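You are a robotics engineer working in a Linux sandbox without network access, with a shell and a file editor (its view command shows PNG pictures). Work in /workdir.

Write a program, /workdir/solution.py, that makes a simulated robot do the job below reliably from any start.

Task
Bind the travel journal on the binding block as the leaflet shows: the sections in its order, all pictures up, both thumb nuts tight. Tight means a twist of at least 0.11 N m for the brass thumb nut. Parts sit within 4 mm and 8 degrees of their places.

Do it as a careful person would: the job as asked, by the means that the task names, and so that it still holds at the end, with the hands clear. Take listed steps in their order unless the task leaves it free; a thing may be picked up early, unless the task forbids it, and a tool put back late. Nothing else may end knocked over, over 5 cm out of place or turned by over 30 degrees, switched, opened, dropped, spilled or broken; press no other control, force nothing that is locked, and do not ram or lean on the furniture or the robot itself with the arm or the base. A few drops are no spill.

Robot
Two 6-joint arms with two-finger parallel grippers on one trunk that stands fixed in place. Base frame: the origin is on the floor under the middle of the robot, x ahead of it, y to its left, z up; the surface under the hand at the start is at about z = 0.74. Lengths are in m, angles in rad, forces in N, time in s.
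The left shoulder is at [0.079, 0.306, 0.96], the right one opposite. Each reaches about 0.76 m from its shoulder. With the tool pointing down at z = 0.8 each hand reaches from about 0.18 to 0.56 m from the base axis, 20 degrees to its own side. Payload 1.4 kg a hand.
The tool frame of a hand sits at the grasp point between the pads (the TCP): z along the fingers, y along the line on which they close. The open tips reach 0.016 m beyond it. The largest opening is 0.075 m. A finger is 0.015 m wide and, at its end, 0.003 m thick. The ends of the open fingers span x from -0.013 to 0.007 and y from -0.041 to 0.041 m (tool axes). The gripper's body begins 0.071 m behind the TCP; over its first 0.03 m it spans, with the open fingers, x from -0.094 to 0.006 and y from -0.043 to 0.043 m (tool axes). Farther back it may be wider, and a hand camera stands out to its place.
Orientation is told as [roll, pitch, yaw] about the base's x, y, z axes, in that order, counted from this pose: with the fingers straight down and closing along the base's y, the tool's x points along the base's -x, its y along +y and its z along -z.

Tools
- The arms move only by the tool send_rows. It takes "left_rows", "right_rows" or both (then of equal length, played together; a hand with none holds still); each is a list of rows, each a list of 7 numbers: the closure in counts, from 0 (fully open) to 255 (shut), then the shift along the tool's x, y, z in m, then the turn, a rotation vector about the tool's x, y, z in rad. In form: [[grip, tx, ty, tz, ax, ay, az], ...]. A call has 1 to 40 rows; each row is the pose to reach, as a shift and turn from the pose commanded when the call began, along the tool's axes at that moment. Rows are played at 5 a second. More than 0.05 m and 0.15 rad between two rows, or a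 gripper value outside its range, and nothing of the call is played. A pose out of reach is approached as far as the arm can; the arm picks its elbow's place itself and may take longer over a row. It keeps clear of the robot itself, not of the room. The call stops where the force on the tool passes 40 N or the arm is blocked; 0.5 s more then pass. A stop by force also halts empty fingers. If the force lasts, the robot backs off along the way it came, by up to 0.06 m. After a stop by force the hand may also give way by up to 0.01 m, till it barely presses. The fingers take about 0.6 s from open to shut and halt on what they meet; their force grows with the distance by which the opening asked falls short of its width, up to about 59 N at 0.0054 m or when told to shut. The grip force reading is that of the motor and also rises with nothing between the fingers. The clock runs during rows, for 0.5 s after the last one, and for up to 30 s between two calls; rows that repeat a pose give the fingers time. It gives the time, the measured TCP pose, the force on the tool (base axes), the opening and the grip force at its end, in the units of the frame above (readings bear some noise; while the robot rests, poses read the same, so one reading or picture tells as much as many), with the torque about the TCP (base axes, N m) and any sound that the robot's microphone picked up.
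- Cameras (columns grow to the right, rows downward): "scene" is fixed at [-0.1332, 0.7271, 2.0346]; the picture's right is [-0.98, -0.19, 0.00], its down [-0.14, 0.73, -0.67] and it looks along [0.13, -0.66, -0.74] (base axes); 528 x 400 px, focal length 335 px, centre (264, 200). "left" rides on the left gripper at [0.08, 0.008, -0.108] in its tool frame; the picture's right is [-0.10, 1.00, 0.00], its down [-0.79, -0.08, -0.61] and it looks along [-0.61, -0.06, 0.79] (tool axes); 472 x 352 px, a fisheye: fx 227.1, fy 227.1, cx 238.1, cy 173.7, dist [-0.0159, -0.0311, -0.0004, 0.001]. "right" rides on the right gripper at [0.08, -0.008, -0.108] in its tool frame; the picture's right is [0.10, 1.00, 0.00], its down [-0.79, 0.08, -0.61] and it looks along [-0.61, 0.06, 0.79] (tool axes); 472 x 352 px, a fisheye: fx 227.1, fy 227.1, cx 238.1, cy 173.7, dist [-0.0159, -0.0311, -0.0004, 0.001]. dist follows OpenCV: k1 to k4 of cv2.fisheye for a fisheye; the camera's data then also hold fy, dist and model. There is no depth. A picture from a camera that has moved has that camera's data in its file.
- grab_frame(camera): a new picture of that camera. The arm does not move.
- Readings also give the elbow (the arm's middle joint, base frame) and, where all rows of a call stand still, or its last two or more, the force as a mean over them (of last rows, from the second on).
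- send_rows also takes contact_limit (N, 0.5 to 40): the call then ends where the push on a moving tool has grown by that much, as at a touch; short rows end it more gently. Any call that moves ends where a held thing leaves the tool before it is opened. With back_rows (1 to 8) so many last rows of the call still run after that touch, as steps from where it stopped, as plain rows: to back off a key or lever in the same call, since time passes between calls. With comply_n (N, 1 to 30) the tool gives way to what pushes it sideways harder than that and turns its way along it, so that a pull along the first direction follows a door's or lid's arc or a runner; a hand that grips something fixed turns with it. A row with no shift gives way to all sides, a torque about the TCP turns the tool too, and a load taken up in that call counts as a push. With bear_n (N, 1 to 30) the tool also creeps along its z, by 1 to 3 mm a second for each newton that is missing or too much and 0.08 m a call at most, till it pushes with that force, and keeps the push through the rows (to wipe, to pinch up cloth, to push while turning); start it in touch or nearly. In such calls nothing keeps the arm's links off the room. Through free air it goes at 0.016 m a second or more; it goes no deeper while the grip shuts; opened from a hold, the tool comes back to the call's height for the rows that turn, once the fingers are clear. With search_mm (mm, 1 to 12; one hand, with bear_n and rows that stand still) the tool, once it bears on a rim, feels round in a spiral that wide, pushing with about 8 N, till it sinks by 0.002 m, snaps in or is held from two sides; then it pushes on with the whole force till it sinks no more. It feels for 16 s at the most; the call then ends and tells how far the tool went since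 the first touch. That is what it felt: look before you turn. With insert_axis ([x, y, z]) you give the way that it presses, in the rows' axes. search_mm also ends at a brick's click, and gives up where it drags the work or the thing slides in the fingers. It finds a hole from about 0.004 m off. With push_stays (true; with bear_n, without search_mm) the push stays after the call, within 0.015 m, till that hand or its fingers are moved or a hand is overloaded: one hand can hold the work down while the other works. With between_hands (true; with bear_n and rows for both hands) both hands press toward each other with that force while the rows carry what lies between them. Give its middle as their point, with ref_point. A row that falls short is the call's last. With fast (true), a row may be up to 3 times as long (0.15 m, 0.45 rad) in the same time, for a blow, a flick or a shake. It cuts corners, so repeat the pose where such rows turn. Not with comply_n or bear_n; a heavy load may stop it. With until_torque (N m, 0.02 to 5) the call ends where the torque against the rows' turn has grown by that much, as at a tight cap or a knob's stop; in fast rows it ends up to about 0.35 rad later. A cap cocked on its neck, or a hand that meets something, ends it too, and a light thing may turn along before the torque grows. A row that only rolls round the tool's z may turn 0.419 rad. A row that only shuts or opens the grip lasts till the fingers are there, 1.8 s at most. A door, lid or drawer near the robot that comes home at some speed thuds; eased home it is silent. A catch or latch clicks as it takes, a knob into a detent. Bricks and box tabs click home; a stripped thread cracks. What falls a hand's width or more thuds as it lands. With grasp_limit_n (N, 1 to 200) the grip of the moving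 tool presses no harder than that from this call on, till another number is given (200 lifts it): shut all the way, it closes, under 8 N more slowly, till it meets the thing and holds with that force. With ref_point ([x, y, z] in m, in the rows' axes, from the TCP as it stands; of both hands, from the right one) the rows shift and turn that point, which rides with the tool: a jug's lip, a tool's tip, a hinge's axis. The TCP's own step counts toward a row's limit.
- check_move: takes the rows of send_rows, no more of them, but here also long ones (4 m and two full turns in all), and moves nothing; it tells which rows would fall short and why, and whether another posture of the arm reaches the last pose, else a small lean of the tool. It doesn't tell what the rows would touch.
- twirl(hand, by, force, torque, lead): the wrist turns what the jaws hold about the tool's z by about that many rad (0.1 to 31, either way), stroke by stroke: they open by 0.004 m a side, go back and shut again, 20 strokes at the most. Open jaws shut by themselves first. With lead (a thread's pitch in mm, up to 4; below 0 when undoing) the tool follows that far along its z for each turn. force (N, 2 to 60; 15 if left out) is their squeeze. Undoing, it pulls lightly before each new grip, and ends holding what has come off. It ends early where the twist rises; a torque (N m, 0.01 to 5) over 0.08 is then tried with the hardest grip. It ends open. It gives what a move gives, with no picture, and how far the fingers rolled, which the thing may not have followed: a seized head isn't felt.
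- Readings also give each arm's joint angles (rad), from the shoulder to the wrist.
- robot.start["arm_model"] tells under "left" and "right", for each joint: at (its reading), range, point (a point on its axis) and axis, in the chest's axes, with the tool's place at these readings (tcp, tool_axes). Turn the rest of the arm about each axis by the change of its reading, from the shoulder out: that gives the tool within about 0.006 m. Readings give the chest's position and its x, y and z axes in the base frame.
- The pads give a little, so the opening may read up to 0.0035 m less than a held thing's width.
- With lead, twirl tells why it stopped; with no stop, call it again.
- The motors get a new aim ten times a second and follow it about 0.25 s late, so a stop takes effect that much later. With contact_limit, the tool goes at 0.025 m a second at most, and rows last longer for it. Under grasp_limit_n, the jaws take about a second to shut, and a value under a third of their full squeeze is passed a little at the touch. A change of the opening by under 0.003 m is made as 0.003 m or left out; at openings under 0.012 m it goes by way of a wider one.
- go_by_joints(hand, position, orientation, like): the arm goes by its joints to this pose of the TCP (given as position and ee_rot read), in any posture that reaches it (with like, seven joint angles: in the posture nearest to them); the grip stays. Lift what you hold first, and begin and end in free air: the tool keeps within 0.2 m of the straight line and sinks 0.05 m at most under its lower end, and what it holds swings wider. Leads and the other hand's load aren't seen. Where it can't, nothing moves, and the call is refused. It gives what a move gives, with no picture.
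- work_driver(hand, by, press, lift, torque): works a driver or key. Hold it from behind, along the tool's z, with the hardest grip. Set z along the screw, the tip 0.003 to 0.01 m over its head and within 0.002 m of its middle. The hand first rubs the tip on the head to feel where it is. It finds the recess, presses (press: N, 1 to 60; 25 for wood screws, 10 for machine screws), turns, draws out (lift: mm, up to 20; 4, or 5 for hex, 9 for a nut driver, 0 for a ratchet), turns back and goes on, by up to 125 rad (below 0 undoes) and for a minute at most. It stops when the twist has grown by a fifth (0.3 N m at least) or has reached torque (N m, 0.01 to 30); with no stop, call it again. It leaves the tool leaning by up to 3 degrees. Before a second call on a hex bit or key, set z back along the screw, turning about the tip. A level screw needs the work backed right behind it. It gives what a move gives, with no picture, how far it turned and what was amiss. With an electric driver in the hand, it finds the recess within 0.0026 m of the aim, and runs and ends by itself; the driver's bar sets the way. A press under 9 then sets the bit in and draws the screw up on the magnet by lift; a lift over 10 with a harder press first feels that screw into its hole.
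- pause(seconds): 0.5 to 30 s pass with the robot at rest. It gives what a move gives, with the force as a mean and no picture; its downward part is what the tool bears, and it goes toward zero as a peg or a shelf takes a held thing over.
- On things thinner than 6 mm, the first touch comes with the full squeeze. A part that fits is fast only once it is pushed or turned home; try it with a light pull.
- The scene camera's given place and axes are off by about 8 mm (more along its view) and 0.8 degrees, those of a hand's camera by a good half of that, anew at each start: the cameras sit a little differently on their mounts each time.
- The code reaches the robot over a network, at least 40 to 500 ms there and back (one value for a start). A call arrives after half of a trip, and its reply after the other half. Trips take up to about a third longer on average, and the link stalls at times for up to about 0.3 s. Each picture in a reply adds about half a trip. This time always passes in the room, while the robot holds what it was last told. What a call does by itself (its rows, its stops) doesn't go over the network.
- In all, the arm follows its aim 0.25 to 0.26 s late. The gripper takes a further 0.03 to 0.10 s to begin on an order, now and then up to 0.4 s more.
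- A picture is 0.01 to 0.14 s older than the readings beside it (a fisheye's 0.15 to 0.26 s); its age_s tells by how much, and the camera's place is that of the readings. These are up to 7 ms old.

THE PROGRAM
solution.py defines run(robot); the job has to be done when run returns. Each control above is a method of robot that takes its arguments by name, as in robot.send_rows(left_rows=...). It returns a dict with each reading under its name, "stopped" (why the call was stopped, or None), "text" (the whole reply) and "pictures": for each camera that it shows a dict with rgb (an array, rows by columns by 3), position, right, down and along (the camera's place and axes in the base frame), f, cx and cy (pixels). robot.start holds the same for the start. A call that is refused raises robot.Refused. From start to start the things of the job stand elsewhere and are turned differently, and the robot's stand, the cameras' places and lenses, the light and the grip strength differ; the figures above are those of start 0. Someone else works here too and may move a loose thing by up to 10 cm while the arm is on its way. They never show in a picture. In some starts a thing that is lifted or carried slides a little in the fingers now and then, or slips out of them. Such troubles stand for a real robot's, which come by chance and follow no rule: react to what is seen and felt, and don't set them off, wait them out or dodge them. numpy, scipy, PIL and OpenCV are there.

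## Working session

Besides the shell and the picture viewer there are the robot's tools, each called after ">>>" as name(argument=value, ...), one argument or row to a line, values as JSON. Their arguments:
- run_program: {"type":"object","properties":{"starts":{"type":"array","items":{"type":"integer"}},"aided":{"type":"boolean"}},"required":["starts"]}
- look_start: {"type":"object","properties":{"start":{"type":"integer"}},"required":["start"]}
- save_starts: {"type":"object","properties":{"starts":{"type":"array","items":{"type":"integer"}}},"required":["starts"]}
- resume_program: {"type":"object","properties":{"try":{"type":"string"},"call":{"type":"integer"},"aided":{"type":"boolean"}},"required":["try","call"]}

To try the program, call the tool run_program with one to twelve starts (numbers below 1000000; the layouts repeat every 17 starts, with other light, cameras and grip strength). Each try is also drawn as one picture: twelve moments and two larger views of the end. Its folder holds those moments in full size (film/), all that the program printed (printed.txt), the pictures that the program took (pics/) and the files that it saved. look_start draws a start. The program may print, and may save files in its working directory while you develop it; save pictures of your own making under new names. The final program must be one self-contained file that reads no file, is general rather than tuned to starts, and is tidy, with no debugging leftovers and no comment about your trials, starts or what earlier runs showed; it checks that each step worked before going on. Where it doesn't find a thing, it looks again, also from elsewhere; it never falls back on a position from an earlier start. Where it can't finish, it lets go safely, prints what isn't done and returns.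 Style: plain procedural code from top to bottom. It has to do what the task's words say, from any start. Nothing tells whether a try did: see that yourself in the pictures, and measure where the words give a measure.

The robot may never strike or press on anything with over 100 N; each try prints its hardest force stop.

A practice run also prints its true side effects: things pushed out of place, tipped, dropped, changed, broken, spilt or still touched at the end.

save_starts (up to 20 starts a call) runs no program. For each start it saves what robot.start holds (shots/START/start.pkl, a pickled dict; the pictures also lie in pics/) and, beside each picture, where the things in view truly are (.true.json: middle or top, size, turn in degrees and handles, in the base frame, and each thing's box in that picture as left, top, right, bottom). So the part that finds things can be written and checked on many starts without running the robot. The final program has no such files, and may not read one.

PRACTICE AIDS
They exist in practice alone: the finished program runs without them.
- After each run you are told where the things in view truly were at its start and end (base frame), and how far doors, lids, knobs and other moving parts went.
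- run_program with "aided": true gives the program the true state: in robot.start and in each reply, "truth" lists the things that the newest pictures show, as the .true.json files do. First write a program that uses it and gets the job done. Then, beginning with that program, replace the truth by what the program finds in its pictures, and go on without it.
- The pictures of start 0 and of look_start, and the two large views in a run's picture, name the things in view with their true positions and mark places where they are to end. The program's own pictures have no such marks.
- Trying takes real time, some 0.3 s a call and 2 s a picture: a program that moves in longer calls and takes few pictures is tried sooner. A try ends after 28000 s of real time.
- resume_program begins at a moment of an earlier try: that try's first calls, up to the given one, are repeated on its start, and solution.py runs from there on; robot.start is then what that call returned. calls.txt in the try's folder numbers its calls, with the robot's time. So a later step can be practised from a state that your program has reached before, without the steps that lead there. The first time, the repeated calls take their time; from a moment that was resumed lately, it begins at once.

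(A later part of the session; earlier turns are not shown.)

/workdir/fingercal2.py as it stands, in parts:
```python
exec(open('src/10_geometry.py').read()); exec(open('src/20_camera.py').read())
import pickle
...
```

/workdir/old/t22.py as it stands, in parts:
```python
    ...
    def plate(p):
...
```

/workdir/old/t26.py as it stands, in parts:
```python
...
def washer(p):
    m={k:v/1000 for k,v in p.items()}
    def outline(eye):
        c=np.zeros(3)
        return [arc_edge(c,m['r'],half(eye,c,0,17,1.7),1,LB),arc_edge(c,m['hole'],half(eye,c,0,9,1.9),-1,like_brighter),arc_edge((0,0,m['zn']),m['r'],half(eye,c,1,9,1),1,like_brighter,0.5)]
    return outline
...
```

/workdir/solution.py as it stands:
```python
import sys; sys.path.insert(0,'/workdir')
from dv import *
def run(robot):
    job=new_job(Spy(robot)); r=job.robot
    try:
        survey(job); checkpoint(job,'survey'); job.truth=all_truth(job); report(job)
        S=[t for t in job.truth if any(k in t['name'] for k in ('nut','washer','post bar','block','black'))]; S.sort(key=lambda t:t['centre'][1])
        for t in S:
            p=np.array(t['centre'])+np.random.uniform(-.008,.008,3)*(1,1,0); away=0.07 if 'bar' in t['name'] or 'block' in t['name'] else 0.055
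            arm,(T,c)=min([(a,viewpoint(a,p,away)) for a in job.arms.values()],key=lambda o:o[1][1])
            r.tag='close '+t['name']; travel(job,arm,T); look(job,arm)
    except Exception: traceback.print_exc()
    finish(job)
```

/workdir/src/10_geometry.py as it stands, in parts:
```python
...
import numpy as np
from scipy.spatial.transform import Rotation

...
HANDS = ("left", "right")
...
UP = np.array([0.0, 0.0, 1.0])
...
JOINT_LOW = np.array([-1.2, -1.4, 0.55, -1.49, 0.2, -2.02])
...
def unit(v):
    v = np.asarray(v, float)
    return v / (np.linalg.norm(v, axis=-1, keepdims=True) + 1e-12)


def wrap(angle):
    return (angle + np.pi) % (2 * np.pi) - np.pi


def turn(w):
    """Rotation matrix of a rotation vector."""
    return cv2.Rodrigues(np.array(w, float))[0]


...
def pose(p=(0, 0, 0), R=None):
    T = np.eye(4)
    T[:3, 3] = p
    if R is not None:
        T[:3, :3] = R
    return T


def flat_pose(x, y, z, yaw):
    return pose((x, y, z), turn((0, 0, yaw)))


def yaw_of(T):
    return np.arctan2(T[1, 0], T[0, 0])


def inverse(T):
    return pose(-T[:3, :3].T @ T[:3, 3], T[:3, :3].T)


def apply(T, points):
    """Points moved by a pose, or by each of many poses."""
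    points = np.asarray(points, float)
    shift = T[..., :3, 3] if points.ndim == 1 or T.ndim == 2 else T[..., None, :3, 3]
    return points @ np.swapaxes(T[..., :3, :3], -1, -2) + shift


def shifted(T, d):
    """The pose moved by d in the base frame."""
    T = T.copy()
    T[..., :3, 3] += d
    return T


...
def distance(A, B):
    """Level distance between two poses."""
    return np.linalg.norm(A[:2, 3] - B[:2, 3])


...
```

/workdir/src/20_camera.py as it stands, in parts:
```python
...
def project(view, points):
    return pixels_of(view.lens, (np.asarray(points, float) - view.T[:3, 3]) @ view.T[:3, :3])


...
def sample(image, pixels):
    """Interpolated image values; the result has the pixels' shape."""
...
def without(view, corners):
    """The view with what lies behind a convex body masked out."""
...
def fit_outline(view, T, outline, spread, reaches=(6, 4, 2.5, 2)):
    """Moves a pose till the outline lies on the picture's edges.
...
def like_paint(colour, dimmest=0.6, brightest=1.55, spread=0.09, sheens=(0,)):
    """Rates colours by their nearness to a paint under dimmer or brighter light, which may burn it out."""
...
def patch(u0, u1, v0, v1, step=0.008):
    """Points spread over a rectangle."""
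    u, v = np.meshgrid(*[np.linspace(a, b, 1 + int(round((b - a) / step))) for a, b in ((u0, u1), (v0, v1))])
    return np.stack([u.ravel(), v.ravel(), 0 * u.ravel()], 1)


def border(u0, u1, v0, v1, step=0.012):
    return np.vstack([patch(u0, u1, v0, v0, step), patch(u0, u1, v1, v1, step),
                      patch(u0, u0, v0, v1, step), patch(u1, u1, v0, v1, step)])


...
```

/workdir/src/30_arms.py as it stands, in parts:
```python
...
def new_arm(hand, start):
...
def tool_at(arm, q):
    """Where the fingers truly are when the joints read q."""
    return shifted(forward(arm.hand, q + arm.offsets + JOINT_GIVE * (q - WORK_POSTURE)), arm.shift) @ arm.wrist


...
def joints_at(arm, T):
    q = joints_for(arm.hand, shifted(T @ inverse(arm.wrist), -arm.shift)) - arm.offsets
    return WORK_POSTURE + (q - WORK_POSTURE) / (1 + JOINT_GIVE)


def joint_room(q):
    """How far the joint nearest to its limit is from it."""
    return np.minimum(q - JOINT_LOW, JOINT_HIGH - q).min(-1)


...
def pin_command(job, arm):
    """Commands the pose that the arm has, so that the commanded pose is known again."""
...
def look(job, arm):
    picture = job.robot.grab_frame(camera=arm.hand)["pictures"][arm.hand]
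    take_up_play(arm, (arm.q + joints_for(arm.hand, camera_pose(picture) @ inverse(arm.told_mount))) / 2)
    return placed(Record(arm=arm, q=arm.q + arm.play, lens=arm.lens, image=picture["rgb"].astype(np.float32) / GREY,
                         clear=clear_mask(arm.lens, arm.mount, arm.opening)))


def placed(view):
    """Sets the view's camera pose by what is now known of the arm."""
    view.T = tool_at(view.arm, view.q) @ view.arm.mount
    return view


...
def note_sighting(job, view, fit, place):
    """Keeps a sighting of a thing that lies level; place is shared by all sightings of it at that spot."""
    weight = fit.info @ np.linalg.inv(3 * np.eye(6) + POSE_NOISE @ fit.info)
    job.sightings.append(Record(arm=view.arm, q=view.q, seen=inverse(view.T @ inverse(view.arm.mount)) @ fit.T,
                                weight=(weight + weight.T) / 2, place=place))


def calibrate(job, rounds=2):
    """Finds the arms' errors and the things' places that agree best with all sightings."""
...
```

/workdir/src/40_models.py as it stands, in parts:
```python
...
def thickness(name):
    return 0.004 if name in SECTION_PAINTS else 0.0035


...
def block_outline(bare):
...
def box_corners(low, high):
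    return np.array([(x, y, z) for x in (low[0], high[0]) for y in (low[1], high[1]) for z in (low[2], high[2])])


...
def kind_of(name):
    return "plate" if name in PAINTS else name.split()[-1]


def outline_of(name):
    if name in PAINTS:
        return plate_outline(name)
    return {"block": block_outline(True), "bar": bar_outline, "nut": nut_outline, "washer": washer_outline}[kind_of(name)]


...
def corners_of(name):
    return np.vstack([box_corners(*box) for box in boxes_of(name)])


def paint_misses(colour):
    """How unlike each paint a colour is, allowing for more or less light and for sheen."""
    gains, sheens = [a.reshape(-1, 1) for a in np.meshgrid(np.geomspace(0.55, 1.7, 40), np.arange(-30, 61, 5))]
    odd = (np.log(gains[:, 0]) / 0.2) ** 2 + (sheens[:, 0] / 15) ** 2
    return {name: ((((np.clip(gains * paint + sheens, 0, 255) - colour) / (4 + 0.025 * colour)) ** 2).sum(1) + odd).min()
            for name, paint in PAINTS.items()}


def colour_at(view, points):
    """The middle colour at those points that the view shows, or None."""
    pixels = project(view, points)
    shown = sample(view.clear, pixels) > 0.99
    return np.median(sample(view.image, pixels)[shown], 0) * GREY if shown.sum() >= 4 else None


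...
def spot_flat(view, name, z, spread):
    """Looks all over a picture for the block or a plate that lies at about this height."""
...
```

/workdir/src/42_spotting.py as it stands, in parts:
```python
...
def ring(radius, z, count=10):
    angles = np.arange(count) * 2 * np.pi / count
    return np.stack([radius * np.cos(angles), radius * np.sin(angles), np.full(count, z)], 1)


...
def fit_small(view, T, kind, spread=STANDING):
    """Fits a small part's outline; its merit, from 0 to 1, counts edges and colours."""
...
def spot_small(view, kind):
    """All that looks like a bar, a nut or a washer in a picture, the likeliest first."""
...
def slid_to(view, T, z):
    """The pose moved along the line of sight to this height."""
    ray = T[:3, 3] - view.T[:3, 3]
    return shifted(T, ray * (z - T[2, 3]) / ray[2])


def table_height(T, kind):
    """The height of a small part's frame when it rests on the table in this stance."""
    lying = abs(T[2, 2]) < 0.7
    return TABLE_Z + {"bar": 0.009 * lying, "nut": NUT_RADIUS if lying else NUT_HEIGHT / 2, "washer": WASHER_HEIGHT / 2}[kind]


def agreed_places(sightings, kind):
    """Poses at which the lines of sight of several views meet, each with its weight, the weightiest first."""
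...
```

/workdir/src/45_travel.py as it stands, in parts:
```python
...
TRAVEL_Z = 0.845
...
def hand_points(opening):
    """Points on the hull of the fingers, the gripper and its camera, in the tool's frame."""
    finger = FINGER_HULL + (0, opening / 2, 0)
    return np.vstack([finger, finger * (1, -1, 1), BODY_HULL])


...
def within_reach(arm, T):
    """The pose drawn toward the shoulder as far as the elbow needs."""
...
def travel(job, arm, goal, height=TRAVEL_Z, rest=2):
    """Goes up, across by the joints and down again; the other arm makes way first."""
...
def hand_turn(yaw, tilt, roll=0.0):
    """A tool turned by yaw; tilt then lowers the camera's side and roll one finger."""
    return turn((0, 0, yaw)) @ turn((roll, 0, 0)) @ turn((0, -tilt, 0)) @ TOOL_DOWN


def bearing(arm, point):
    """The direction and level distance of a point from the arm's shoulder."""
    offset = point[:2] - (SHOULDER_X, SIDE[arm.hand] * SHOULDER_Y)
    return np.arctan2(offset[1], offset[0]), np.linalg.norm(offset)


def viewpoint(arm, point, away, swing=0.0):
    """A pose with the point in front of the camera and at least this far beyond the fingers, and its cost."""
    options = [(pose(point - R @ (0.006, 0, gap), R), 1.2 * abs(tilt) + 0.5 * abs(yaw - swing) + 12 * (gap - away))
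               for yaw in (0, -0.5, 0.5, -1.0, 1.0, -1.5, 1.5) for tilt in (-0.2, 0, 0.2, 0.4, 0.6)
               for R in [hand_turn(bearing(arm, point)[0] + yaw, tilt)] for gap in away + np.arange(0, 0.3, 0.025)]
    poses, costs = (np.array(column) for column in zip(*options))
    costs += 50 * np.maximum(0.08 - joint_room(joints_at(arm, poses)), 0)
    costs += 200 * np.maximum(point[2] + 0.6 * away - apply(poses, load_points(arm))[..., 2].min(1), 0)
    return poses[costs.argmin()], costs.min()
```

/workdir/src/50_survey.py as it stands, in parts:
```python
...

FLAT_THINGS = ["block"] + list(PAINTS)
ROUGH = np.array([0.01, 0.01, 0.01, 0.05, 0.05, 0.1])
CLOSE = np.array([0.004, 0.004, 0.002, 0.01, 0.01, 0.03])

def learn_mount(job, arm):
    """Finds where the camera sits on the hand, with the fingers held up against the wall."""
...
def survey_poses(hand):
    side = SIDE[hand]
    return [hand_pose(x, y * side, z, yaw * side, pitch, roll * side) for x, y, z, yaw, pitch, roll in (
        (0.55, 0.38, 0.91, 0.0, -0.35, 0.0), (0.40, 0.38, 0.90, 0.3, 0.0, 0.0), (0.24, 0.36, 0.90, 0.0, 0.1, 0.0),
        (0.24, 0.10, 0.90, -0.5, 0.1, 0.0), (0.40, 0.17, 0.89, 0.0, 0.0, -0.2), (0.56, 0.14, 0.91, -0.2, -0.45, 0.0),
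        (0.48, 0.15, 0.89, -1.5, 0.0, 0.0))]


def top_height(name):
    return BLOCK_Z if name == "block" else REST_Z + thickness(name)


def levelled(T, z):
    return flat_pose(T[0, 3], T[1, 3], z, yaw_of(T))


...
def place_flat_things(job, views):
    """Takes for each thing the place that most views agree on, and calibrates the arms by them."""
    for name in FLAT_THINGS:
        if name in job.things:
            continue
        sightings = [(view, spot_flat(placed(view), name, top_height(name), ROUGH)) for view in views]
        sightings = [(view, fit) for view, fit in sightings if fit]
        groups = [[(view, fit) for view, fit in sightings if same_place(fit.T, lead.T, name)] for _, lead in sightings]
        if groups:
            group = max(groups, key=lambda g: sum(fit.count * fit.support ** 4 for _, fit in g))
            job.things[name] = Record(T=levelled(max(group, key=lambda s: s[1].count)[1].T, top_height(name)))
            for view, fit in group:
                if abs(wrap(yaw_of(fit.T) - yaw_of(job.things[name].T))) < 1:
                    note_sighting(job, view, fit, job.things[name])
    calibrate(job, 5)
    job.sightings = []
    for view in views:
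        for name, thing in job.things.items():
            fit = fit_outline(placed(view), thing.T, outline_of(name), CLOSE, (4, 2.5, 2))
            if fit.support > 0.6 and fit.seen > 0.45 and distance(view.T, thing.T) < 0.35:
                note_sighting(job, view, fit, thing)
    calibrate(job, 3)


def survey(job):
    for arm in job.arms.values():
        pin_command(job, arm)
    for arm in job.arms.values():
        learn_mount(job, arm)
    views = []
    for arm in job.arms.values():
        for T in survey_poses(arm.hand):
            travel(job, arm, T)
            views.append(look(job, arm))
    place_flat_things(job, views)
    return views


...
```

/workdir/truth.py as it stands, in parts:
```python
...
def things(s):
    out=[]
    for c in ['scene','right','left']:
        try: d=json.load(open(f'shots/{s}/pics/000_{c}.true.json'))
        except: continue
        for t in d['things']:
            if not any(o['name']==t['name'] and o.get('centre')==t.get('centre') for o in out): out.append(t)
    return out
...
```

```bash
cd /workdir; sed -n 1,30p runs/010_start6/solution.py | cut -c1-260 | sed -n 5,24p; cp -r src old/src_ctx3
python - <<'E'
s=open('src/45_travel.py').read()
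a=s.index("def viewpoint")
s=s[:a].rstrip()+'''


# ---------------------------------------------------------------- keeping clear of things

REST_BOXES = [((-0.062, -0.044, TABLE_Z - REST_Z), (0.062, 0.044, BOARD_Z - REST_Z)),
              ((-0.059, -0.044, TABLE_Z - REST_Z), (-0.047, 0.044, 0)), ((0.047, -0.044, TABLE_Z - REST_Z), (0.059, 0.044, 0))]
TABLE_CELL = 0.003
TABLE_POINTS = np.stack(np.meshgrid(*[np.arange(a, b, TABLE_CELL) for a, b in WORK_AREA.T], [TABLE_Z], indexing="ij"), -1)[:, :, 0]
LIKE_TABLE = like_paint(np.array((110, 117, 91)), 0.5, 1.45, 0.05)


def obstacles(job, ignore=(), rests=True):
    """The boxes of all that is known to stand on the table."""
    boxes = [(thing.T, box) for name, thing in job.things.items() if name not in ignore for box in boxes_of(name)]
    boxes += [(rest, box) for rest in job.rests if rests for box in REST_BOXES]
    return Record(into=np.array([inverse(T) for T, _ in boxes]), low=np.array([[box[0]] for _, box in boxes]),
                  high=np.array([[box[1]] for _, box in boxes]))


def clearance(boxes, points):
    """How far each point is from the nearest box."""
    local = apply(boxes.into, points)
    outside = np.maximum(boxes.low - local, local - boxes.high)
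    return (np.linalg.norm(np.maximum(outside, 0), axis=2) + np.minimum(outside.max(2), 0)).min(0)


def hand_fits(boxes, T, gap, spare=0.0):
    """Whether the hand is clear of the table and the boxes; the fingertips may come nearest."""
    local = hand_points(gap)
    points = apply(T, local)
    needed = spare + np.interp(local[:, 2], (-0.06, -0.02, 0.012), (0.008, 0.004, 0.0002))
    low = points[:, 2] < TRAVEL_Z + spare
    return bool((points[:, 2] - TABLE_Z > needed).all() and (clearance(boxes, points[low]) > needed[low]).all())


def note_bare_table(job, view):
    pixels = project(view, TABLE_POINTS)
    near = np.linalg.norm(TABLE_POINTS - view.T[:3, 3], axis=-1) < 0.42
    job.bare |= near & (sample(view.clear, pixels) > 0.99) & (LIKE_TABLE(sample(view.image, pixels)) > 0.2)


def is_bare(job, points):
    """Whether bare table was seen under each point."""
    cells = np.round((points[..., :2] - WORK_AREA[0]) / TABLE_CELL).astype(int)
    cells = np.clip(cells, 0, np.array(job.bare.shape) - 1)
    return job.bare[cells[..., 0], cells[..., 1]]


def look_at(job, point, away, swing=0.0):
    """A picture with the point in front of a camera, at least this far beyond the fingers."""
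    options = []
    for arm in job.arms.values():
        views = [(pose(point - R @ (0.006, 0, gap), R), 1.2 * abs(tilt) + 0.8 * abs(yaw - swing) + 12 * (gap - away))
                 for yaw in np.linspace(-1.5, 1.5, 9) for tilt in (-0.2, 0, 0.2, 0.4, 0.6)
                 for R in [hand_turn(bearing(arm, point)[0] + yaw, tilt)] for gap in away + np.arange(0, 0.3, 0.025)]
        rooms = joint_room(joints_at(arm, np.array([T for T, _ in views])))
        options += [(cost + bearing(arm, point)[1] + 50 * max(0.08 - room, 0), arm, T) for (T, cost), room in zip(views, rooms)]
    boxes = obstacles(job)
    for _, arm, T in sorted(options, key=lambda option: option[0]):
        if apply(T, hand_points(FULL_OPENING))[:, 2].min() > TABLE_Z + 0.035 and hand_fits(boxes, T, FULL_OPENING, 0.015):
            arm.gap = FULL_OPENING
            travel(job, arm, T)
            view = look(job, arm)
            note_bare_table(job, view)
            return view
    raise RuntimeError("there is no room to look")
'''
open('src/45_travel.py','w').write(s)

s=open('src/50_survey.py').read()
s=s.replace('''            job.things[name] = Record(T=levelled(max(group, key=lambda s: s[1].count)[1].T, top_height(name)))''','''            job.things[name] = thing_at(levelled(max(group, key=lambda s: s[1].count)[1].T, top_height(name)), level=True)''')
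s=s.replace('''def top_height(name):''','''def thing_at(T, level=False, sure=True):
    """What is known of a thing: level if it lies flat at a known height, sure if it needs no new look."""
    return Record(T=T, level=level, sure=sure, on_block=None)


def top_height(name):''')
a=s.index("def survey(job)")
s=s[:a]+'''def survey_views(job, offset=(0, 0, 0)):
    views = []
    for arm in job.arms.values():
        arm.gap = FULL_OPENING
        for T in survey_poses(arm.hand):
            travel(job, arm, within_reach(arm, shifted(T, offset)))
            views.append(look(job, arm))
    return views


def past_load(view):
    """The view without what the held thing hides."""
    held = view.arm.held
    return view if held is None else without(view, apply(tool_at(view.arm, view.q) @ held.T, corners_of(held.name)))


def past_things(job, view, names):
    """The view without what these things hide."""
    for name in names:
        view = without(view, apply(job.things[name].T, corners_of(name)))
    return view


def small_places(job, views, kind, hidden):
    """Where the views show parts of this kind, apart from the hidden things."""
    views = [past_things(job, view, hidden) for view in views]
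    return agreed_places([(view, fit) for view in views for fit in spot_small(view, kind)], kind)


def read_order(job, views):
    """The sections from the bottom up, by the numbered colours on the block."""
    names, misses = list(SECTION_PAINTS), np.zeros((len(SWATCHES), len(SECTION_PAINTS)))
    for view in views:
        fit = fit_outline(view, job.things["block"].T, outline_of("block"), CLOSE, (4, 2.5, 2))
        for k, swatch in enumerate(SWATCHES if fit.support > 0.6 else ()):
            points = apply(fit.T, swatch + patch(-0.003, 0.003, -0.002, 0.002, 0.002))
            colour = colour_at(view, points)
            if colour is not None and np.linalg.norm(points[0] - view.T[:3, 3]) < 0.33:
                unlike = paint_misses(colour)
                misses[k] += [np.log1p(unlike[name]) for name in names]
    if (misses.sum(1) == 0).any():
        raise RuntimeError("the order of the sections cannot be read")
    return [names[k] for k in linear_sum_assignment(misses)[1]]


def survey(job):
    """Calibrates the arms and finds the things."""
    for arm in job.arms.values():
        pin_command(job, arm)
    for arm in job.arms.values():
        learn_mount(job, arm)
    views = []
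    for offset in ((0, 0, 0), (0.05, -0.04, 0.02), (-0.03, 0.05, -0.01)):
        views += survey_views(job, offset)
        place_flat_things(job, views)
        missing = [name for name in FLAT_THINGS if name not in job.things]
        if not missing:
            break
    if missing:
        raise RuntimeError("not found: " + ", ".join(missing))
    job.rests = [levelled(job.things[name].T, REST_Z) for name in PAINTS]
    for view in views:
        note_bare_table(job, placed(view))
    for kind, names in (("bar", ["bar"]), ("nut", NUTS), ("washer", WASHERS)):
        for name, place in zip(names, small_places(job, views, kind, list(job.things))):
            job.things[name] = thing_at(place.T, sure=False)
    job.order = read_order(job, views + [look_at(job, job.things["block"].T[:3, 3], 0.08)])


def new_job(robot):
    return Record(robot=robot, arms={hand: new_arm(hand, robot.start) for hand in HANDS}, sightings=[],
                  errors=np.zeros(30), things={}, rests=[], bare=np.zeros(TABLE_POINTS.shape[:2], bool), failed_grasps=[])
'''
s=s.replace('''FLAT_THINGS = ["block"] + list(PAINTS)
''','''FLAT_THINGS = ["block"] + list(PAINTS)
WASHERS, NUTS = ["first washer", "second washer"], ["first nut", "second nut"]
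''')
open('src/50_survey.py','w').write(s)
s=open('src/10_geometry.py').read()
s=s.replace("from scipy.spatial.transform","from scipy.optimize import linear_sum_assignment\nfrom scipy.spatial.transform")
open('src/10_geometry.py','w').write(s)
E
cat > src/52_finding.py <<'E'


# ---------------------------------------------------------------- looking again

def fits_well(fit, seen=0.4):
    return fit.support > 0.6 and fit.seen > seen


def lean_of(T):
    return np.arccos(np.clip(T[2, 2], -1, 1))


def hole_contrast(view, T):
    """How much a plate's holes stand out from it, or None if they are out of sight."""
    contrasts = []
    for hole in HOLES:
        inner, outer = (colour_at(view, apply(T, hole + ring(radius, 0))) for radius in (0.0015, 0.006))
        if inner is not None and outer is not None:
            contrasts.append(np.linalg.norm(inner - outer) / (np.linalg.norm(outer) + 20))
    return np.mean(contrasts) if contrasts else None


def holes_first(view, T):
    """The pose of a plain plate, turned round if its holes show at the other end."""
    turned = T @ flat_pose(0, 0, 0, np.pi)
    here, there = hole_contrast(view, T), hole_contrast(view, turned)
    return turned if here is not None and there is not None and there > 2 * here + 0.08 else T


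def see(job, view, name, outline=None, seen=0.4):
    """A thing's pose as this view has it, if it is about where it was last; the arms learn from the sighting."""
    thing, outline = job.things[name], outline or outline_of(name)
    if name not in FLAT_THINGS:
        fit = fit_small(view, thing.T, kind_of(name), STANDING * (1, 1, 0.3, 1, 1, 1))
        return fit.T if fit.merit > 0.4 else None
    fit = fit_outline(view, thing.T, outline, STANDING * (1, 1, 0.5, 1, 1, 0.6), (8, 5, 3, 2, 2))
    if not fits_well(fit, seen):
        return None
    if not thing.level:
        return fit.T
    free = fit_outline(view, fit.T, outline, 3 * CLOSE, (3, 2))
    if distance(fit.T, thing.T) > 0.004 or abs(wrap(yaw_of(fit.T) - yaw_of(thing.T))) > 0.02:
        thing = job.things[name] = thing_at(levelled(fit.T, thing.T[2, 3]), level=True)
    note_sighting(job, view, free, thing)
    calibrate(job, 1)
    fit = fit_outline(placed(view), thing.T, outline, STANDING * (1, 1, 0.5, 1, 1, 0.6), (4, 2.5, 2))
    return levelled(fit.T, fit.T[2, 3])


def resting(T, kind):
    """A small part's pose, moved to the nearest height at which such a part rests."""
    floors = (TABLE_Z, BOARD_Z, PEG_Z) if kind == "washer" else (TABLE_Z, BOARD_Z)
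    steps = np.array(floors) - TABLE_Z + table_height(T, kind) - T[2, 3]
    step = steps[np.abs(steps).argmin()]
    return shifted(T, UP * step) if abs(step) < 0.0045 else T


def inspect_small(job, name):
    """Looks at a small part from two sides; False if it is not to be seen near its last place."""
    kind, thing, sightings = kind_of(name), job.things[name], []
    others = [other for other in job.things if other != name and other not in FLAT_THINGS]
    for swing in (-0.75, 0.75, 0):
        middle = apply(thing.T, corners_of(name).mean(0))
        view = past_things(job, look_at(job, middle, 0.07 if kind == "bar" else 0.05, swing), others)
        fits = [fit_small(view, thing.T, kind)] + spot_small(past_things(job, view, FLAT_THINGS), kind)
        fit = max(fits, key=lambda fit: fit.merit - 2 * distance(fit.T, thing.T))
        if fit.merit > 0.5 and distance(fit.T, thing.T) < 0.16:
            sightings.append((view, fit))
            place = agreed_places(sightings, kind)[0]
            thing.T = resting(place.T, kind)
            if (place.misses < 0.004).sum() > 1:
                if kind == "bar":
                    for view, _ in sightings[-2:]:
                        thing.T = fit_small(view, thing.T, kind, (0.001, 0.001, 0.001, 0.03, 0.03, 0.03)).T
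                return True
        elif not sightings and swing > 0:
            break
    return False


def plate_places(view, name, heights):
    """The poses at which a picture shows this plate."""
    fits = [spot_flat(view, name, z, 2 * ROUGH) for z in heights]
    return sorted([fit for fit in fits if fit], key=lambda fit: -fit.count)


def inspect_plate(job, name):
    """Looks at a plate from above; False if it is not to be seen near its last place."""
    for swing in (0, 0.75):
        last = job.things[name].T
        view = look_at(job, last[:3, 3], 0.09, swing)
        fit = fit_outline(view, last, outline_of(name), ROUGH, (10, 7, 5, 3, 2, 2))
        fits = [fit] if fit.support > 0.7 and fit.seen > 0.55 else plate_places(view, name, (last[2, 3], REST_Z))
        if fits:
            T = holes_first(view, fits[0].T) if name == "back" else fits[0].T
            tops = [floor + thickness(name) for floor in (REST_Z, TABLE_Z) if abs(floor + thickness(name) - T[2, 3]) < 0.003]
            level = bool(tops) and lean_of(T) < 0.03
            job.things[name] = thing_at(levelled(slid_to(view, T, tops[0]), tops[0]) if level else T, level)
            if distance(T, last) < 0.05:
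                return True
    return False


def views_round(job, point):
    return [look_at(job, point + offset, 0.12, swing) for offset, swing in (
        ((0, 0, 0), 0), ((-0.03, 0.06, 0), 1.1), ((-0.03, -0.06, 0), -1.1), ((-0.1, 0, 0), 0))]


def likely_places(job, views, name):
    if name in PAINTS:
        fits = [fit for view in views for fit in plate_places(view, name, (TABLE_Z + 0.01, BLOCK_Z + 0.015))]
        return [fit.T for fit in sorted(fits, key=lambda fit: -fit.count)[:2]]
    others = [other for other in job.things if other != name]
    places = small_places(job, views, kind_of(name), others)[:2]
    places += small_places(job, views, kind_of(name), [other for other in others if other not in FLAT_THINGS])[:2]
    return [place.T for place in places if place.weight > 0.4]


def find(job, name):
    """Makes sure where a thing is: it looks where the thing was, then round that place, then everywhere."""
    inspect = inspect_plate if name in PAINTS else inspect_small
    if name in job.things and (job.things[name].sure or inspect(job, name)):
        job.things[name].sure = True
        return
    last = job.things.pop(name, None)
    for search in range(0 if last else 1, 3):
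        views = survey_views(job, (0.05 * (search - 1), 0, 0)) if search else views_round(job, np.r_[last.T[:2, 3], REST_Z])
        for T in likely_places(job, views, name):
            job.things[name] = thing_at(T)
            if inspect(job, name):
                return
            del job.things[name]
    raise RuntimeError("the %s is not to be found" % name)


def stack_height(job):
    return sum(thickness(name) for name, thing in job.things.items() if name in PAINTS and thing.on_block is not None)


def note_on_block(job, name, T):
    """Notes that a part has its place, given in the block's frame."""
    job.things[name] = thing_at(job.things["block"].T @ T)
    job.things[name].on_block = T


def see_block(job, view):
    """The block's pose as this view has it; what lies on the block goes with it."""
    loaded = "bar" in job.things and job.things["bar"].on_block is not None
    clear = past_load(view)
    if loaded:
        clear = without(clear, apply(job.things["block"].T, box_corners((-0.087, -0.031, 0), (0.087, 0.031, stack_height(job)))))
    B = see(job, clear, "block", block_outline(not loaded), 0.15)
    placed(view)
    for thing in job.things.values():
        if thing.on_block is not None:
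            thing.T = job.things["block"].T @ thing.on_block
    return B


def find_block(job):
    """Finds the block again, by the top plate once it bears one."""
    stack = [name for name, thing in job.things.items() if name in PAINTS and thing.on_block is not None]
    top = max(stack, key=lambda name: job.things[name].on_block[2, 3]) if stack else "block"
    for swing, away in ((0, 0.1), (0.75, 0.14), (-0.75, 0.14)):
        view = look_at(job, job.things[top].T[:3, 3], away, swing)
        if see_block(job, view) is not None:
            return
        fit = spot_flat(view, top, job.things[top].T[2, 3], CLOSE)
        if fit:
            turned = abs(wrap(yaw_of(fit.T) - yaw_of(job.things["block"].T))) > np.pi / 2
            job.things["block"] = thing_at(levelled(fit.T @ flat_pose(0, 0, 0, np.pi * turned), BLOCK_Z), level=True)
    raise RuntimeError("the block is not to be found")
E
cat > src/55_grasps.py <<'E'


# ---------------------------------------------------------------- choosing a grasp

PAD_POINT = np.array([-0.001, 0, 0.0105])
GRIP_FORCE = {"plate": 25, "bar": 25, "washer": 15, "nut": 15}


def grasp(point, yaw, tilt, roll, width, cost=0.0, lowest=None, spare=0.013):
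    """A tool pose in an upright frame with the pads' ends round a point; the higher fingertip may be set to a height."""
    R = hand_turn(yaw, tilt, roll)
    T = pose(point - R @ PAD_POINT, R)
    if lowest is not None:
        tips = [apply(T, [(0.005, y, TIP_DEPTH), (-0.0058, y, TIP_DEPTH)])[:, 2].min() for y in (width / 2, -width / 2)]
        T = shifted(T, UP * (lowest - max(tips)))
    return Record(T=T, point=np.array(point, float), width=width, gap=min(width + spare, FULL_OPENING), cost=cost, tilt=tilt)


def plate_grasps(name):
    """Grasps across the plate's width, by its long edges; the shallow ones are for a plate on a flat top."""
    grasps = []
    for yaw in (0, np.pi):
        for u in (-0.073, -0.033, -0.018, 0, 0.018, 0.033, 0.073):
            for tilt in np.radians((-33, -24, -12, 0, 12, 24, 33, 39)):
                cost = abs(u + 0.015) * 8 + 0.6 * abs(tilt) + (0.7 if yaw else 0) + (abs(u) > 0.05)
                grasps.append(grasp((u, 0, 0), yaw, tilt, 0, 2 * PLATE_HALF[1], cost + 3 + 3 * abs(tilt), 0.0005 - thickness(name)))
                for roll in np.radians((0, -3, 3, -6, 6, -9, 9, -12, 12)):
                    lowest = -thickness(name) - 0.002 - 0.002 * abs(np.sin(tilt)) + 0.01 * abs(roll)
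                    grasps.append(grasp((u, 0, 0), yaw, tilt, roll, 2 * PLATE_HALF[1], cost + 9 * abs(roll), lowest))
    return grasps


def bar_grasps():
    """Grasps across both posts of the standing bar, or by one of them."""
    tilts = np.radians(np.arange(-32, 57, 8))
    both = [grasp((0, 0, 0.04), yaw, tilt, roll, 2 * (POST_Y + POST_RADIUS), abs(tilt - 0.15) + 9 * abs(roll), spare=0.018)
            for yaw in (0, np.pi) for tilt in tilts for roll in (0, -0.08, 0.08)]
    return both + [grasp((0, y, 0.04), yaw, tilt, 0, 2 * POST_RADIUS, 2 + abs(tilt), spare=0.016)
                   for y in (POST_Y, -POST_Y) for yaw in np.arange(12) * np.pi / 6 for tilt in tilts]


def ring_grasps(radius, lowest):
    """Grasps across a standing nut or washer."""
    return [grasp((0, 0, 0), yaw, tilt, roll, 2 * radius, 1.5 * abs(tilt) + 9 * abs(roll), lowest)
            for yaw in np.arange(24) * np.pi / 12 for tilt in np.radians((-20, -10, 0, 10, 20, 30, 38))
            for roll in ((0, -0.15, 0.15) if tilt > 0.6 else (0,))]


def lying_grasps(name, T):
    """Grasps along the level y axis of a bar or nut that lies on its side."""
    point, width = ((0, 0, 0.028), 2 * (POST_Y + POST_RADIUS)) if name == "bar" else ((0, 0, 0), 2 * NUT_RADIUS)
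    floor = TABLE_Z + T[2, 3] - table_height(T, kind_of(name))
    grasps = [grasp(apply(T, point), np.arctan2(T[1, 1], T[0, 1]) + side, tilt, roll, width, 9 * abs(roll), floor + 0.0008 + width * abs(roll))
              for side in (np.pi / 2, -np.pi / 2) for tilt in np.radians(np.arange(-35, 41, 5)) for roll in (0, -0.07, 0.07)]
    for g in grasps:
        g.T, g.point = inverse(T) @ g.T, np.array(point, float)
    return grasps


def is_lying(T):
    return abs(T[2, 2]) < 0.7


def grasps_for(name, T):
    kind = kind_of(name)
    if kind == "plate":
        return plate_grasps(name)
    if is_lying(T):
        return lying_grasps(name, T)
    if kind == "washer":
        on_peg = abs(T[2, 3] - PEG_Z - WASHER_HEIGHT / 2) < 0.001
        return ring_grasps(WASHER_RADIUS, -0.006 if on_peg else 0.0003 - WASHER_HEIGHT / 2)
    return bar_grasps() if kind == "bar" else ring_grasps(NUT_RADIUS, -0.0045)


def strain(arm, poses, rise):
    """What it costs the arm to be at these poses and a little above them; infinite where it cannot."""
    joints = np.array([joints_at(arm, shifted(poses, UP * z)) for z in (0, rise)])
    room, bend = joint_room(joints).min(0), joints[..., 2].min(0) - JOINT_LOW[2]
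    return np.where(room < 0, np.inf, 0.6 * np.exp(-np.abs(bend) / 0.25) + 0.5 * np.exp(-np.abs(room) / 0.1))


def doubts(job, name, T, grasps):
    """What speaks against each grasp: that it failed before, or that the hand comes low over unknown things."""
    poses = T @ np.array([g.T for g in grasps])
    costs = np.zeros(len(grasps))
    for failed in job.failed_grasps:
        near = np.linalg.norm(poses[:, :3, 3] - failed[:3, 3], axis=1) < 0.012
        costs += 1.5 * near * (np.abs(poses[:, :3, 1] @ failed[:3, 1]) > 0.85) * (poses[:, :3, 2] @ failed[:3, 2] > 0.97)
    if name not in PAINTS and T[2, 3] < table_height(T, kind_of(name)) + 0.003:
        points = apply(poses, hand_points(grasps[0].gap))
        local, corners = apply(inverse(T), points), corners_of(name)
        own = ((local > corners.min(0) - 0.003) & (local < corners.max(0) + 0.003)).all(-1)
        costs += np.minimum(0.1 * ((points[..., 2] < TABLE_Z + 0.021) & ~own & ~is_bare(job, points)).sum(1), 1.5)
    return costs


def plan_move(job, name, T, grasps, goals, rise, arms=None):
    """The cheapest arm, grasp and goal that take a thing from pose T (None if it is held) to one of the goals, or None."""
    if not goals:
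        return None
    arms = arms or list(job.arms.values())
    holds, ends = np.array([g.T for g in grasps]), np.array([goal.T for goal in goals])
    own_costs = np.array([g.cost for g in grasps]) + (0 if T is None else doubts(job, name, T, grasps))
    slants = np.array([max(abs(g.tilt) - 0.3, 0) for g in grasps])[:, None] * [goal.slant_cost for goal in goals]
    costs = np.full((len(arms), len(grasps), len(goals)), np.inf)
    for k, arm in enumerate(arms):
        first = own_costs + (0 if T is None else strain(arm, T @ holds, 0.015))
        able = np.isfinite(first)
        costs[k, able] = first[able, None] + strain(arm, ends @ holds[able, None], rise) + slants[able] + [goal.cost for goal in goals]
    boxes, fitting, tests = obstacles(job, [name]), {}, 0
    for index in np.argsort(costs, axis=None)[:np.isfinite(costs).sum()]:
        k, i, j = np.unravel_index(index, costs.shape)
        if i not in fitting:
            fitting[i] = T is None or hand_fits(boxes, T @ holds[i], grasps[i].gap)
        tests += fitting[i]
        if fitting[i] and hand_fits(boxes, ends[j] @ holds[i], grasps[i].gap):
            return Record(arm=arms[k], grasp=grasps[i], goal=goals[j], cost=costs[k, i, j])
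        if tests > 3000:
            break
    return None


def goal_at(T, cost=0.0, slant_cost=0.0, floor=None):
    """A pose to bring a thing to; floor is the height of what it is put down on, if it is a stop on the way."""
    return Record(T=T, cost=cost, slant_cost=slant_cost, floor=floor)


def outline_points(name):
    return np.vstack([border(low[0], high[0], low[1], high[1], 0.008) + (0, 0, z)
                      for low, high in boxes_of(name) for z in np.linspace(low[2], high[2], 2 + int((high[2] - low[2]) / 0.01))])


def spare_places(job, name, T):
    """Goals where a thing can be put down to be taken anew, by the arm that is nearer to the posts."""
    block = job.things["block"].T
    posts = apply(block, POCKET[:3, 3])
    next_arm = min(job.arms.values(), key=lambda arm: bearing(arm, posts)[1])
    boxes = obstacles(job, [name], rests=False)

    def remoteness(point):
        return 20 * max(bearing(next_arm, point)[1] - 0.45, 0) + 20 * max(0.27 - bearing(next_arm, point)[1], 0)

    empty = [rest for rest in job.rests if clearance(boxes, apply(rest, patch(-0.085, 0.085, -0.028, 0.028, 0.014) + 0.002 * UP)).min() > 0.005]
    if name in PAINTS:
        poses = [rest @ flat_pose(0, 0, thickness(name) + 0.001, yaw) for rest in empty for yaw in (0, np.pi)]
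        return [goal_at(P, remoteness(P[:3, 3]) / 2 + 0.3 * abs(wrap(yaw_of(P) - yaw_of(block))), floor=REST_Z) for P in poses]
    size = 0.05 if name == "bar" else 0.03
    room = cv2.distanceTransform(job.bare.astype(np.uint8), cv2.DIST_L2, 5)[::5, ::5] * TABLE_CELL
    points = TABLE_POINTS[::5, ::5][room > size]
    points = list(points[clearance(obstacles(job, [name]), points) > size]) + [rest[:3, 3] + (BOARD_Z - REST_Z) * UP for rest in empty]
    chosen = []
    for point in sorted(points, key=lambda p: remoteness(p) + max(bearing(arm, p)[1] for arm in job.arms.values()))[:400]:
        if all(np.linalg.norm(point - other) > 0.06 for other in chosen):
            chosen.append(point)
    stances = [(np.eye(4), 0)]
    if is_lying(T):
        stances = [(pose(R=turn((0, lean + flip, 0))), 3 * abs(lean)) for lean in (0, -0.15, 0.15, -0.3, 0.3)
                   for flip in ((0,) if name == "bar" else (0, np.pi))] + [(pose(R=(LYING_BAR if name == "bar" else LYING_NUT)[:3, :3]), 4)]
    goals = []
    for point in chosen[:12]:
        for stance, cost in stances:
            height = 0.003 - apply(stance, corners_of(name))[:, 2].min()
            goals += [goal_at(flat_pose(*(point + UP * height), yaw) @ stance, cost + remoteness(point) / 2, floor=point[2])
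                      for yaw in np.arange(18) * np.pi / 9]
    return goals


# ---------------------------------------------------------------- sliding far things nearer

FINGER_ROOM = 0.02


def borne(job, T):
    """Whether a plate's middle is well over the rails of the rests."""
    offsets = [v for u, v, _ in (apply(inverse(rest), T[:3, 3]) for rest in job.rests) if abs(u) < 0.025 and abs(v) < 0.1]
    return bool(offsets) and min(offsets) < 0.02 and max(offsets) > -0.02


def free_way(job, name, direction, length):
    """How far a thing can slide, and the loose plate that has to go ahead of it, if there is one."""
    T = job.things[name].T
    points = apply(T, outline_points(name))
    racked = name in PAINTS and borne(job, T)
    movable = [other for other, thing in job.things.items() if racked and other in PAINTS and other != name and thing.on_block is None
               and abs((thing.T[:3, 3] - T[:3, 3]) @ T[:3, 0]) < 0.03 and (thing.T[:3, 3] - T[:3, 3]) @ direction > 0]
    boxes = obstacles(job, [name] + movable, rests=not racked)
    way = 0.0
    for step in np.arange(0.005, length + 0.005, 0.005):
        ahead = points + (step + (0.012 if racked else 0.003)) * direction
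        new = clearance(Record(into=inverse(T)[None], low=corners_of(name).min(0) - 0.005, high=corners_of(name).max(0) + 0.005), ahead) > 0
        if clearance(boxes, ahead).min() < 0.001:
            break
        if not (borne(job, shifted(T, step * direction)) if racked else is_bare(job, ahead[new]).sum() >= 0.95 * new.sum()):
            break
        way = step
    return way, min(movable, key=lambda other: distance(job.things[other].T, T), default=None)


def plan_slide(job, name):
    """The slide that brings a thing nearest to a handy distance from a shoulder, or None."""
    T = job.things[name].T
    middle = apply(T, corners_of(name).mean(0))
    arm = min(job.arms.values(), key=lambda arm: bearing(arm, middle)[1])
    angle, away = bearing(arm, middle)
    handy = 0.51 if name in PAINTS else 0.56
    directions = [-turn((0, 0, angle + off))[:, 0] for off in (0, 0.35, -0.35, 0.7, -0.7)]
    if name in PAINTS and borne(job, T):
        directions = [unit(T[:3, 1] * (1, 1, 0)) * np.sign(T[:3, 1] @ directions[0])]
    options = []
    for direction in directions if away > handy + 0.015 else ():
        way, _ = free_way(job, name, direction, min((away - handy) / 0.9, 0.15))
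        options.append(Record(direction=direction, length=way, short=bearing(arm, middle + way * direction)[1] - handy))
    return min((option for option in options if option.length > 0.012), key=lambda option: option.short, default=None)


def plan_hook(job, name, direction, length):
    """The arm, and the poses between which its shut fingertips slide a thing from behind."""
    T = job.things[name].T
    points = apply(T, outline_points(name))
    middle = apply(T, (0, 0, 0.014) if name == "bar" else (0, 0, 0))
    behind = -((points - middle) @ direction).min()
    tip_z = max(points[:, 2].min() - 0.001, TABLE_Z + 0.002)
    across, boxes, options = np.cross(direction, UP), obstacles(job, [name]), []
    for arm in job.arms.values():
        for lean in np.radians(np.arange(0, 59, 4)):
            for yaw in (np.pi / 2, -np.pi / 2):
                R = turn(-lean * across) @ hand_turn(np.arctan2(-direction[1], -direction[0]) + yaw, 0)
                hull = hand_points(0) @ R.T
                hull = hull - hull[hull[:, 2].argmin()] * UP
                low = hull[hull[:, 2] < points[:, 2].max() - tip_z + 0.002]
                touch = np.r_[middle[:2], tip_z - (hand_points(0) @ R.T)[:, 2].min()] - (behind + (low @ direction).max()) * direction
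                first, last = pose(touch - 0.005 * direction, R), pose(touch + length * direction, R)
                cost = 2 * lean + strain(arm, np.array([first, last]), 0.012).sum()
                options.append(Record(arm=arm, first=first, last=last, cost=cost))
    for option in sorted(options, key=lambda option: option.cost):
        if np.isfinite(option.cost) and all(hand_fits(boxes, P, 0) for P in (option.first, option.last)):
            return option
    return None
E
```

```text
def run(robot):
    job=pickle.load(open('/workdir/r009.pkl','rb'))[6][0]; job.robot=Spy(robot,79); L,R=job.arms['left'],job.arms['right']
    try:
        t=[t for t in job.truth if 'bar' in t['name']][0]; job.things['bar']=Record(T=flat_pose(*t['centre'][:2],0.74,np.radians(t['yaw'])))
        park(job,R); park(job,L)
        P=job.things['block'].T@POCKET
        plan=plan_move(job,'bar',job.things['bar'].T,bar_grasps(),[P,P@flat_pose(0,0,0,np.pi)],0.03,ignore=['block']); print(plan.arm.hand,plan.grasp.cost,plan.cost)
        arm=plan.arm; rel=inverse(job.things['block'].T)@plan.goal
        print(pick(job,'bar',plan,15)); tr(job,'bar')
        travel(job,arm,hold_at(arm,shifted(plan.goal,UP*0.03)))
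        for dz in (0.007,0.006,-0.002):
            v=look(job,arm); see_held(job,v); B=see(job,without(v,apply(tool_of(arm)@arm.held.T,corners_of('bar'))),'block',seen=0.2); print('block',B is not None and mm(B))
            if B is not None: goal=B@rel
            T=hold_at(arm,shifted(goal,UP*dz))
            if dz!=0.006: move(job,arm,T,speed=0.02)
            print('arrive',difference(tool_of(arm)@arm.held.T,goal)*1e3)
            if dz>0: settle(job,arm,T,arm.held.T[:3,3],(0.0004,0.001,0.02,0.008)); print('settled',difference(tool_of(arm)@arm.held.T,goal)*1e3,job.robot.t)
        see_held(job,look(job,arm)); tr(job,'bar block'); let_go(job,arm,0.06); look(job,arm); tr(job,'bar block'); checkpoint(job,'bar')
        z=0
        for name,force in (('back',12),('purple',20),('yellow',40)):
```

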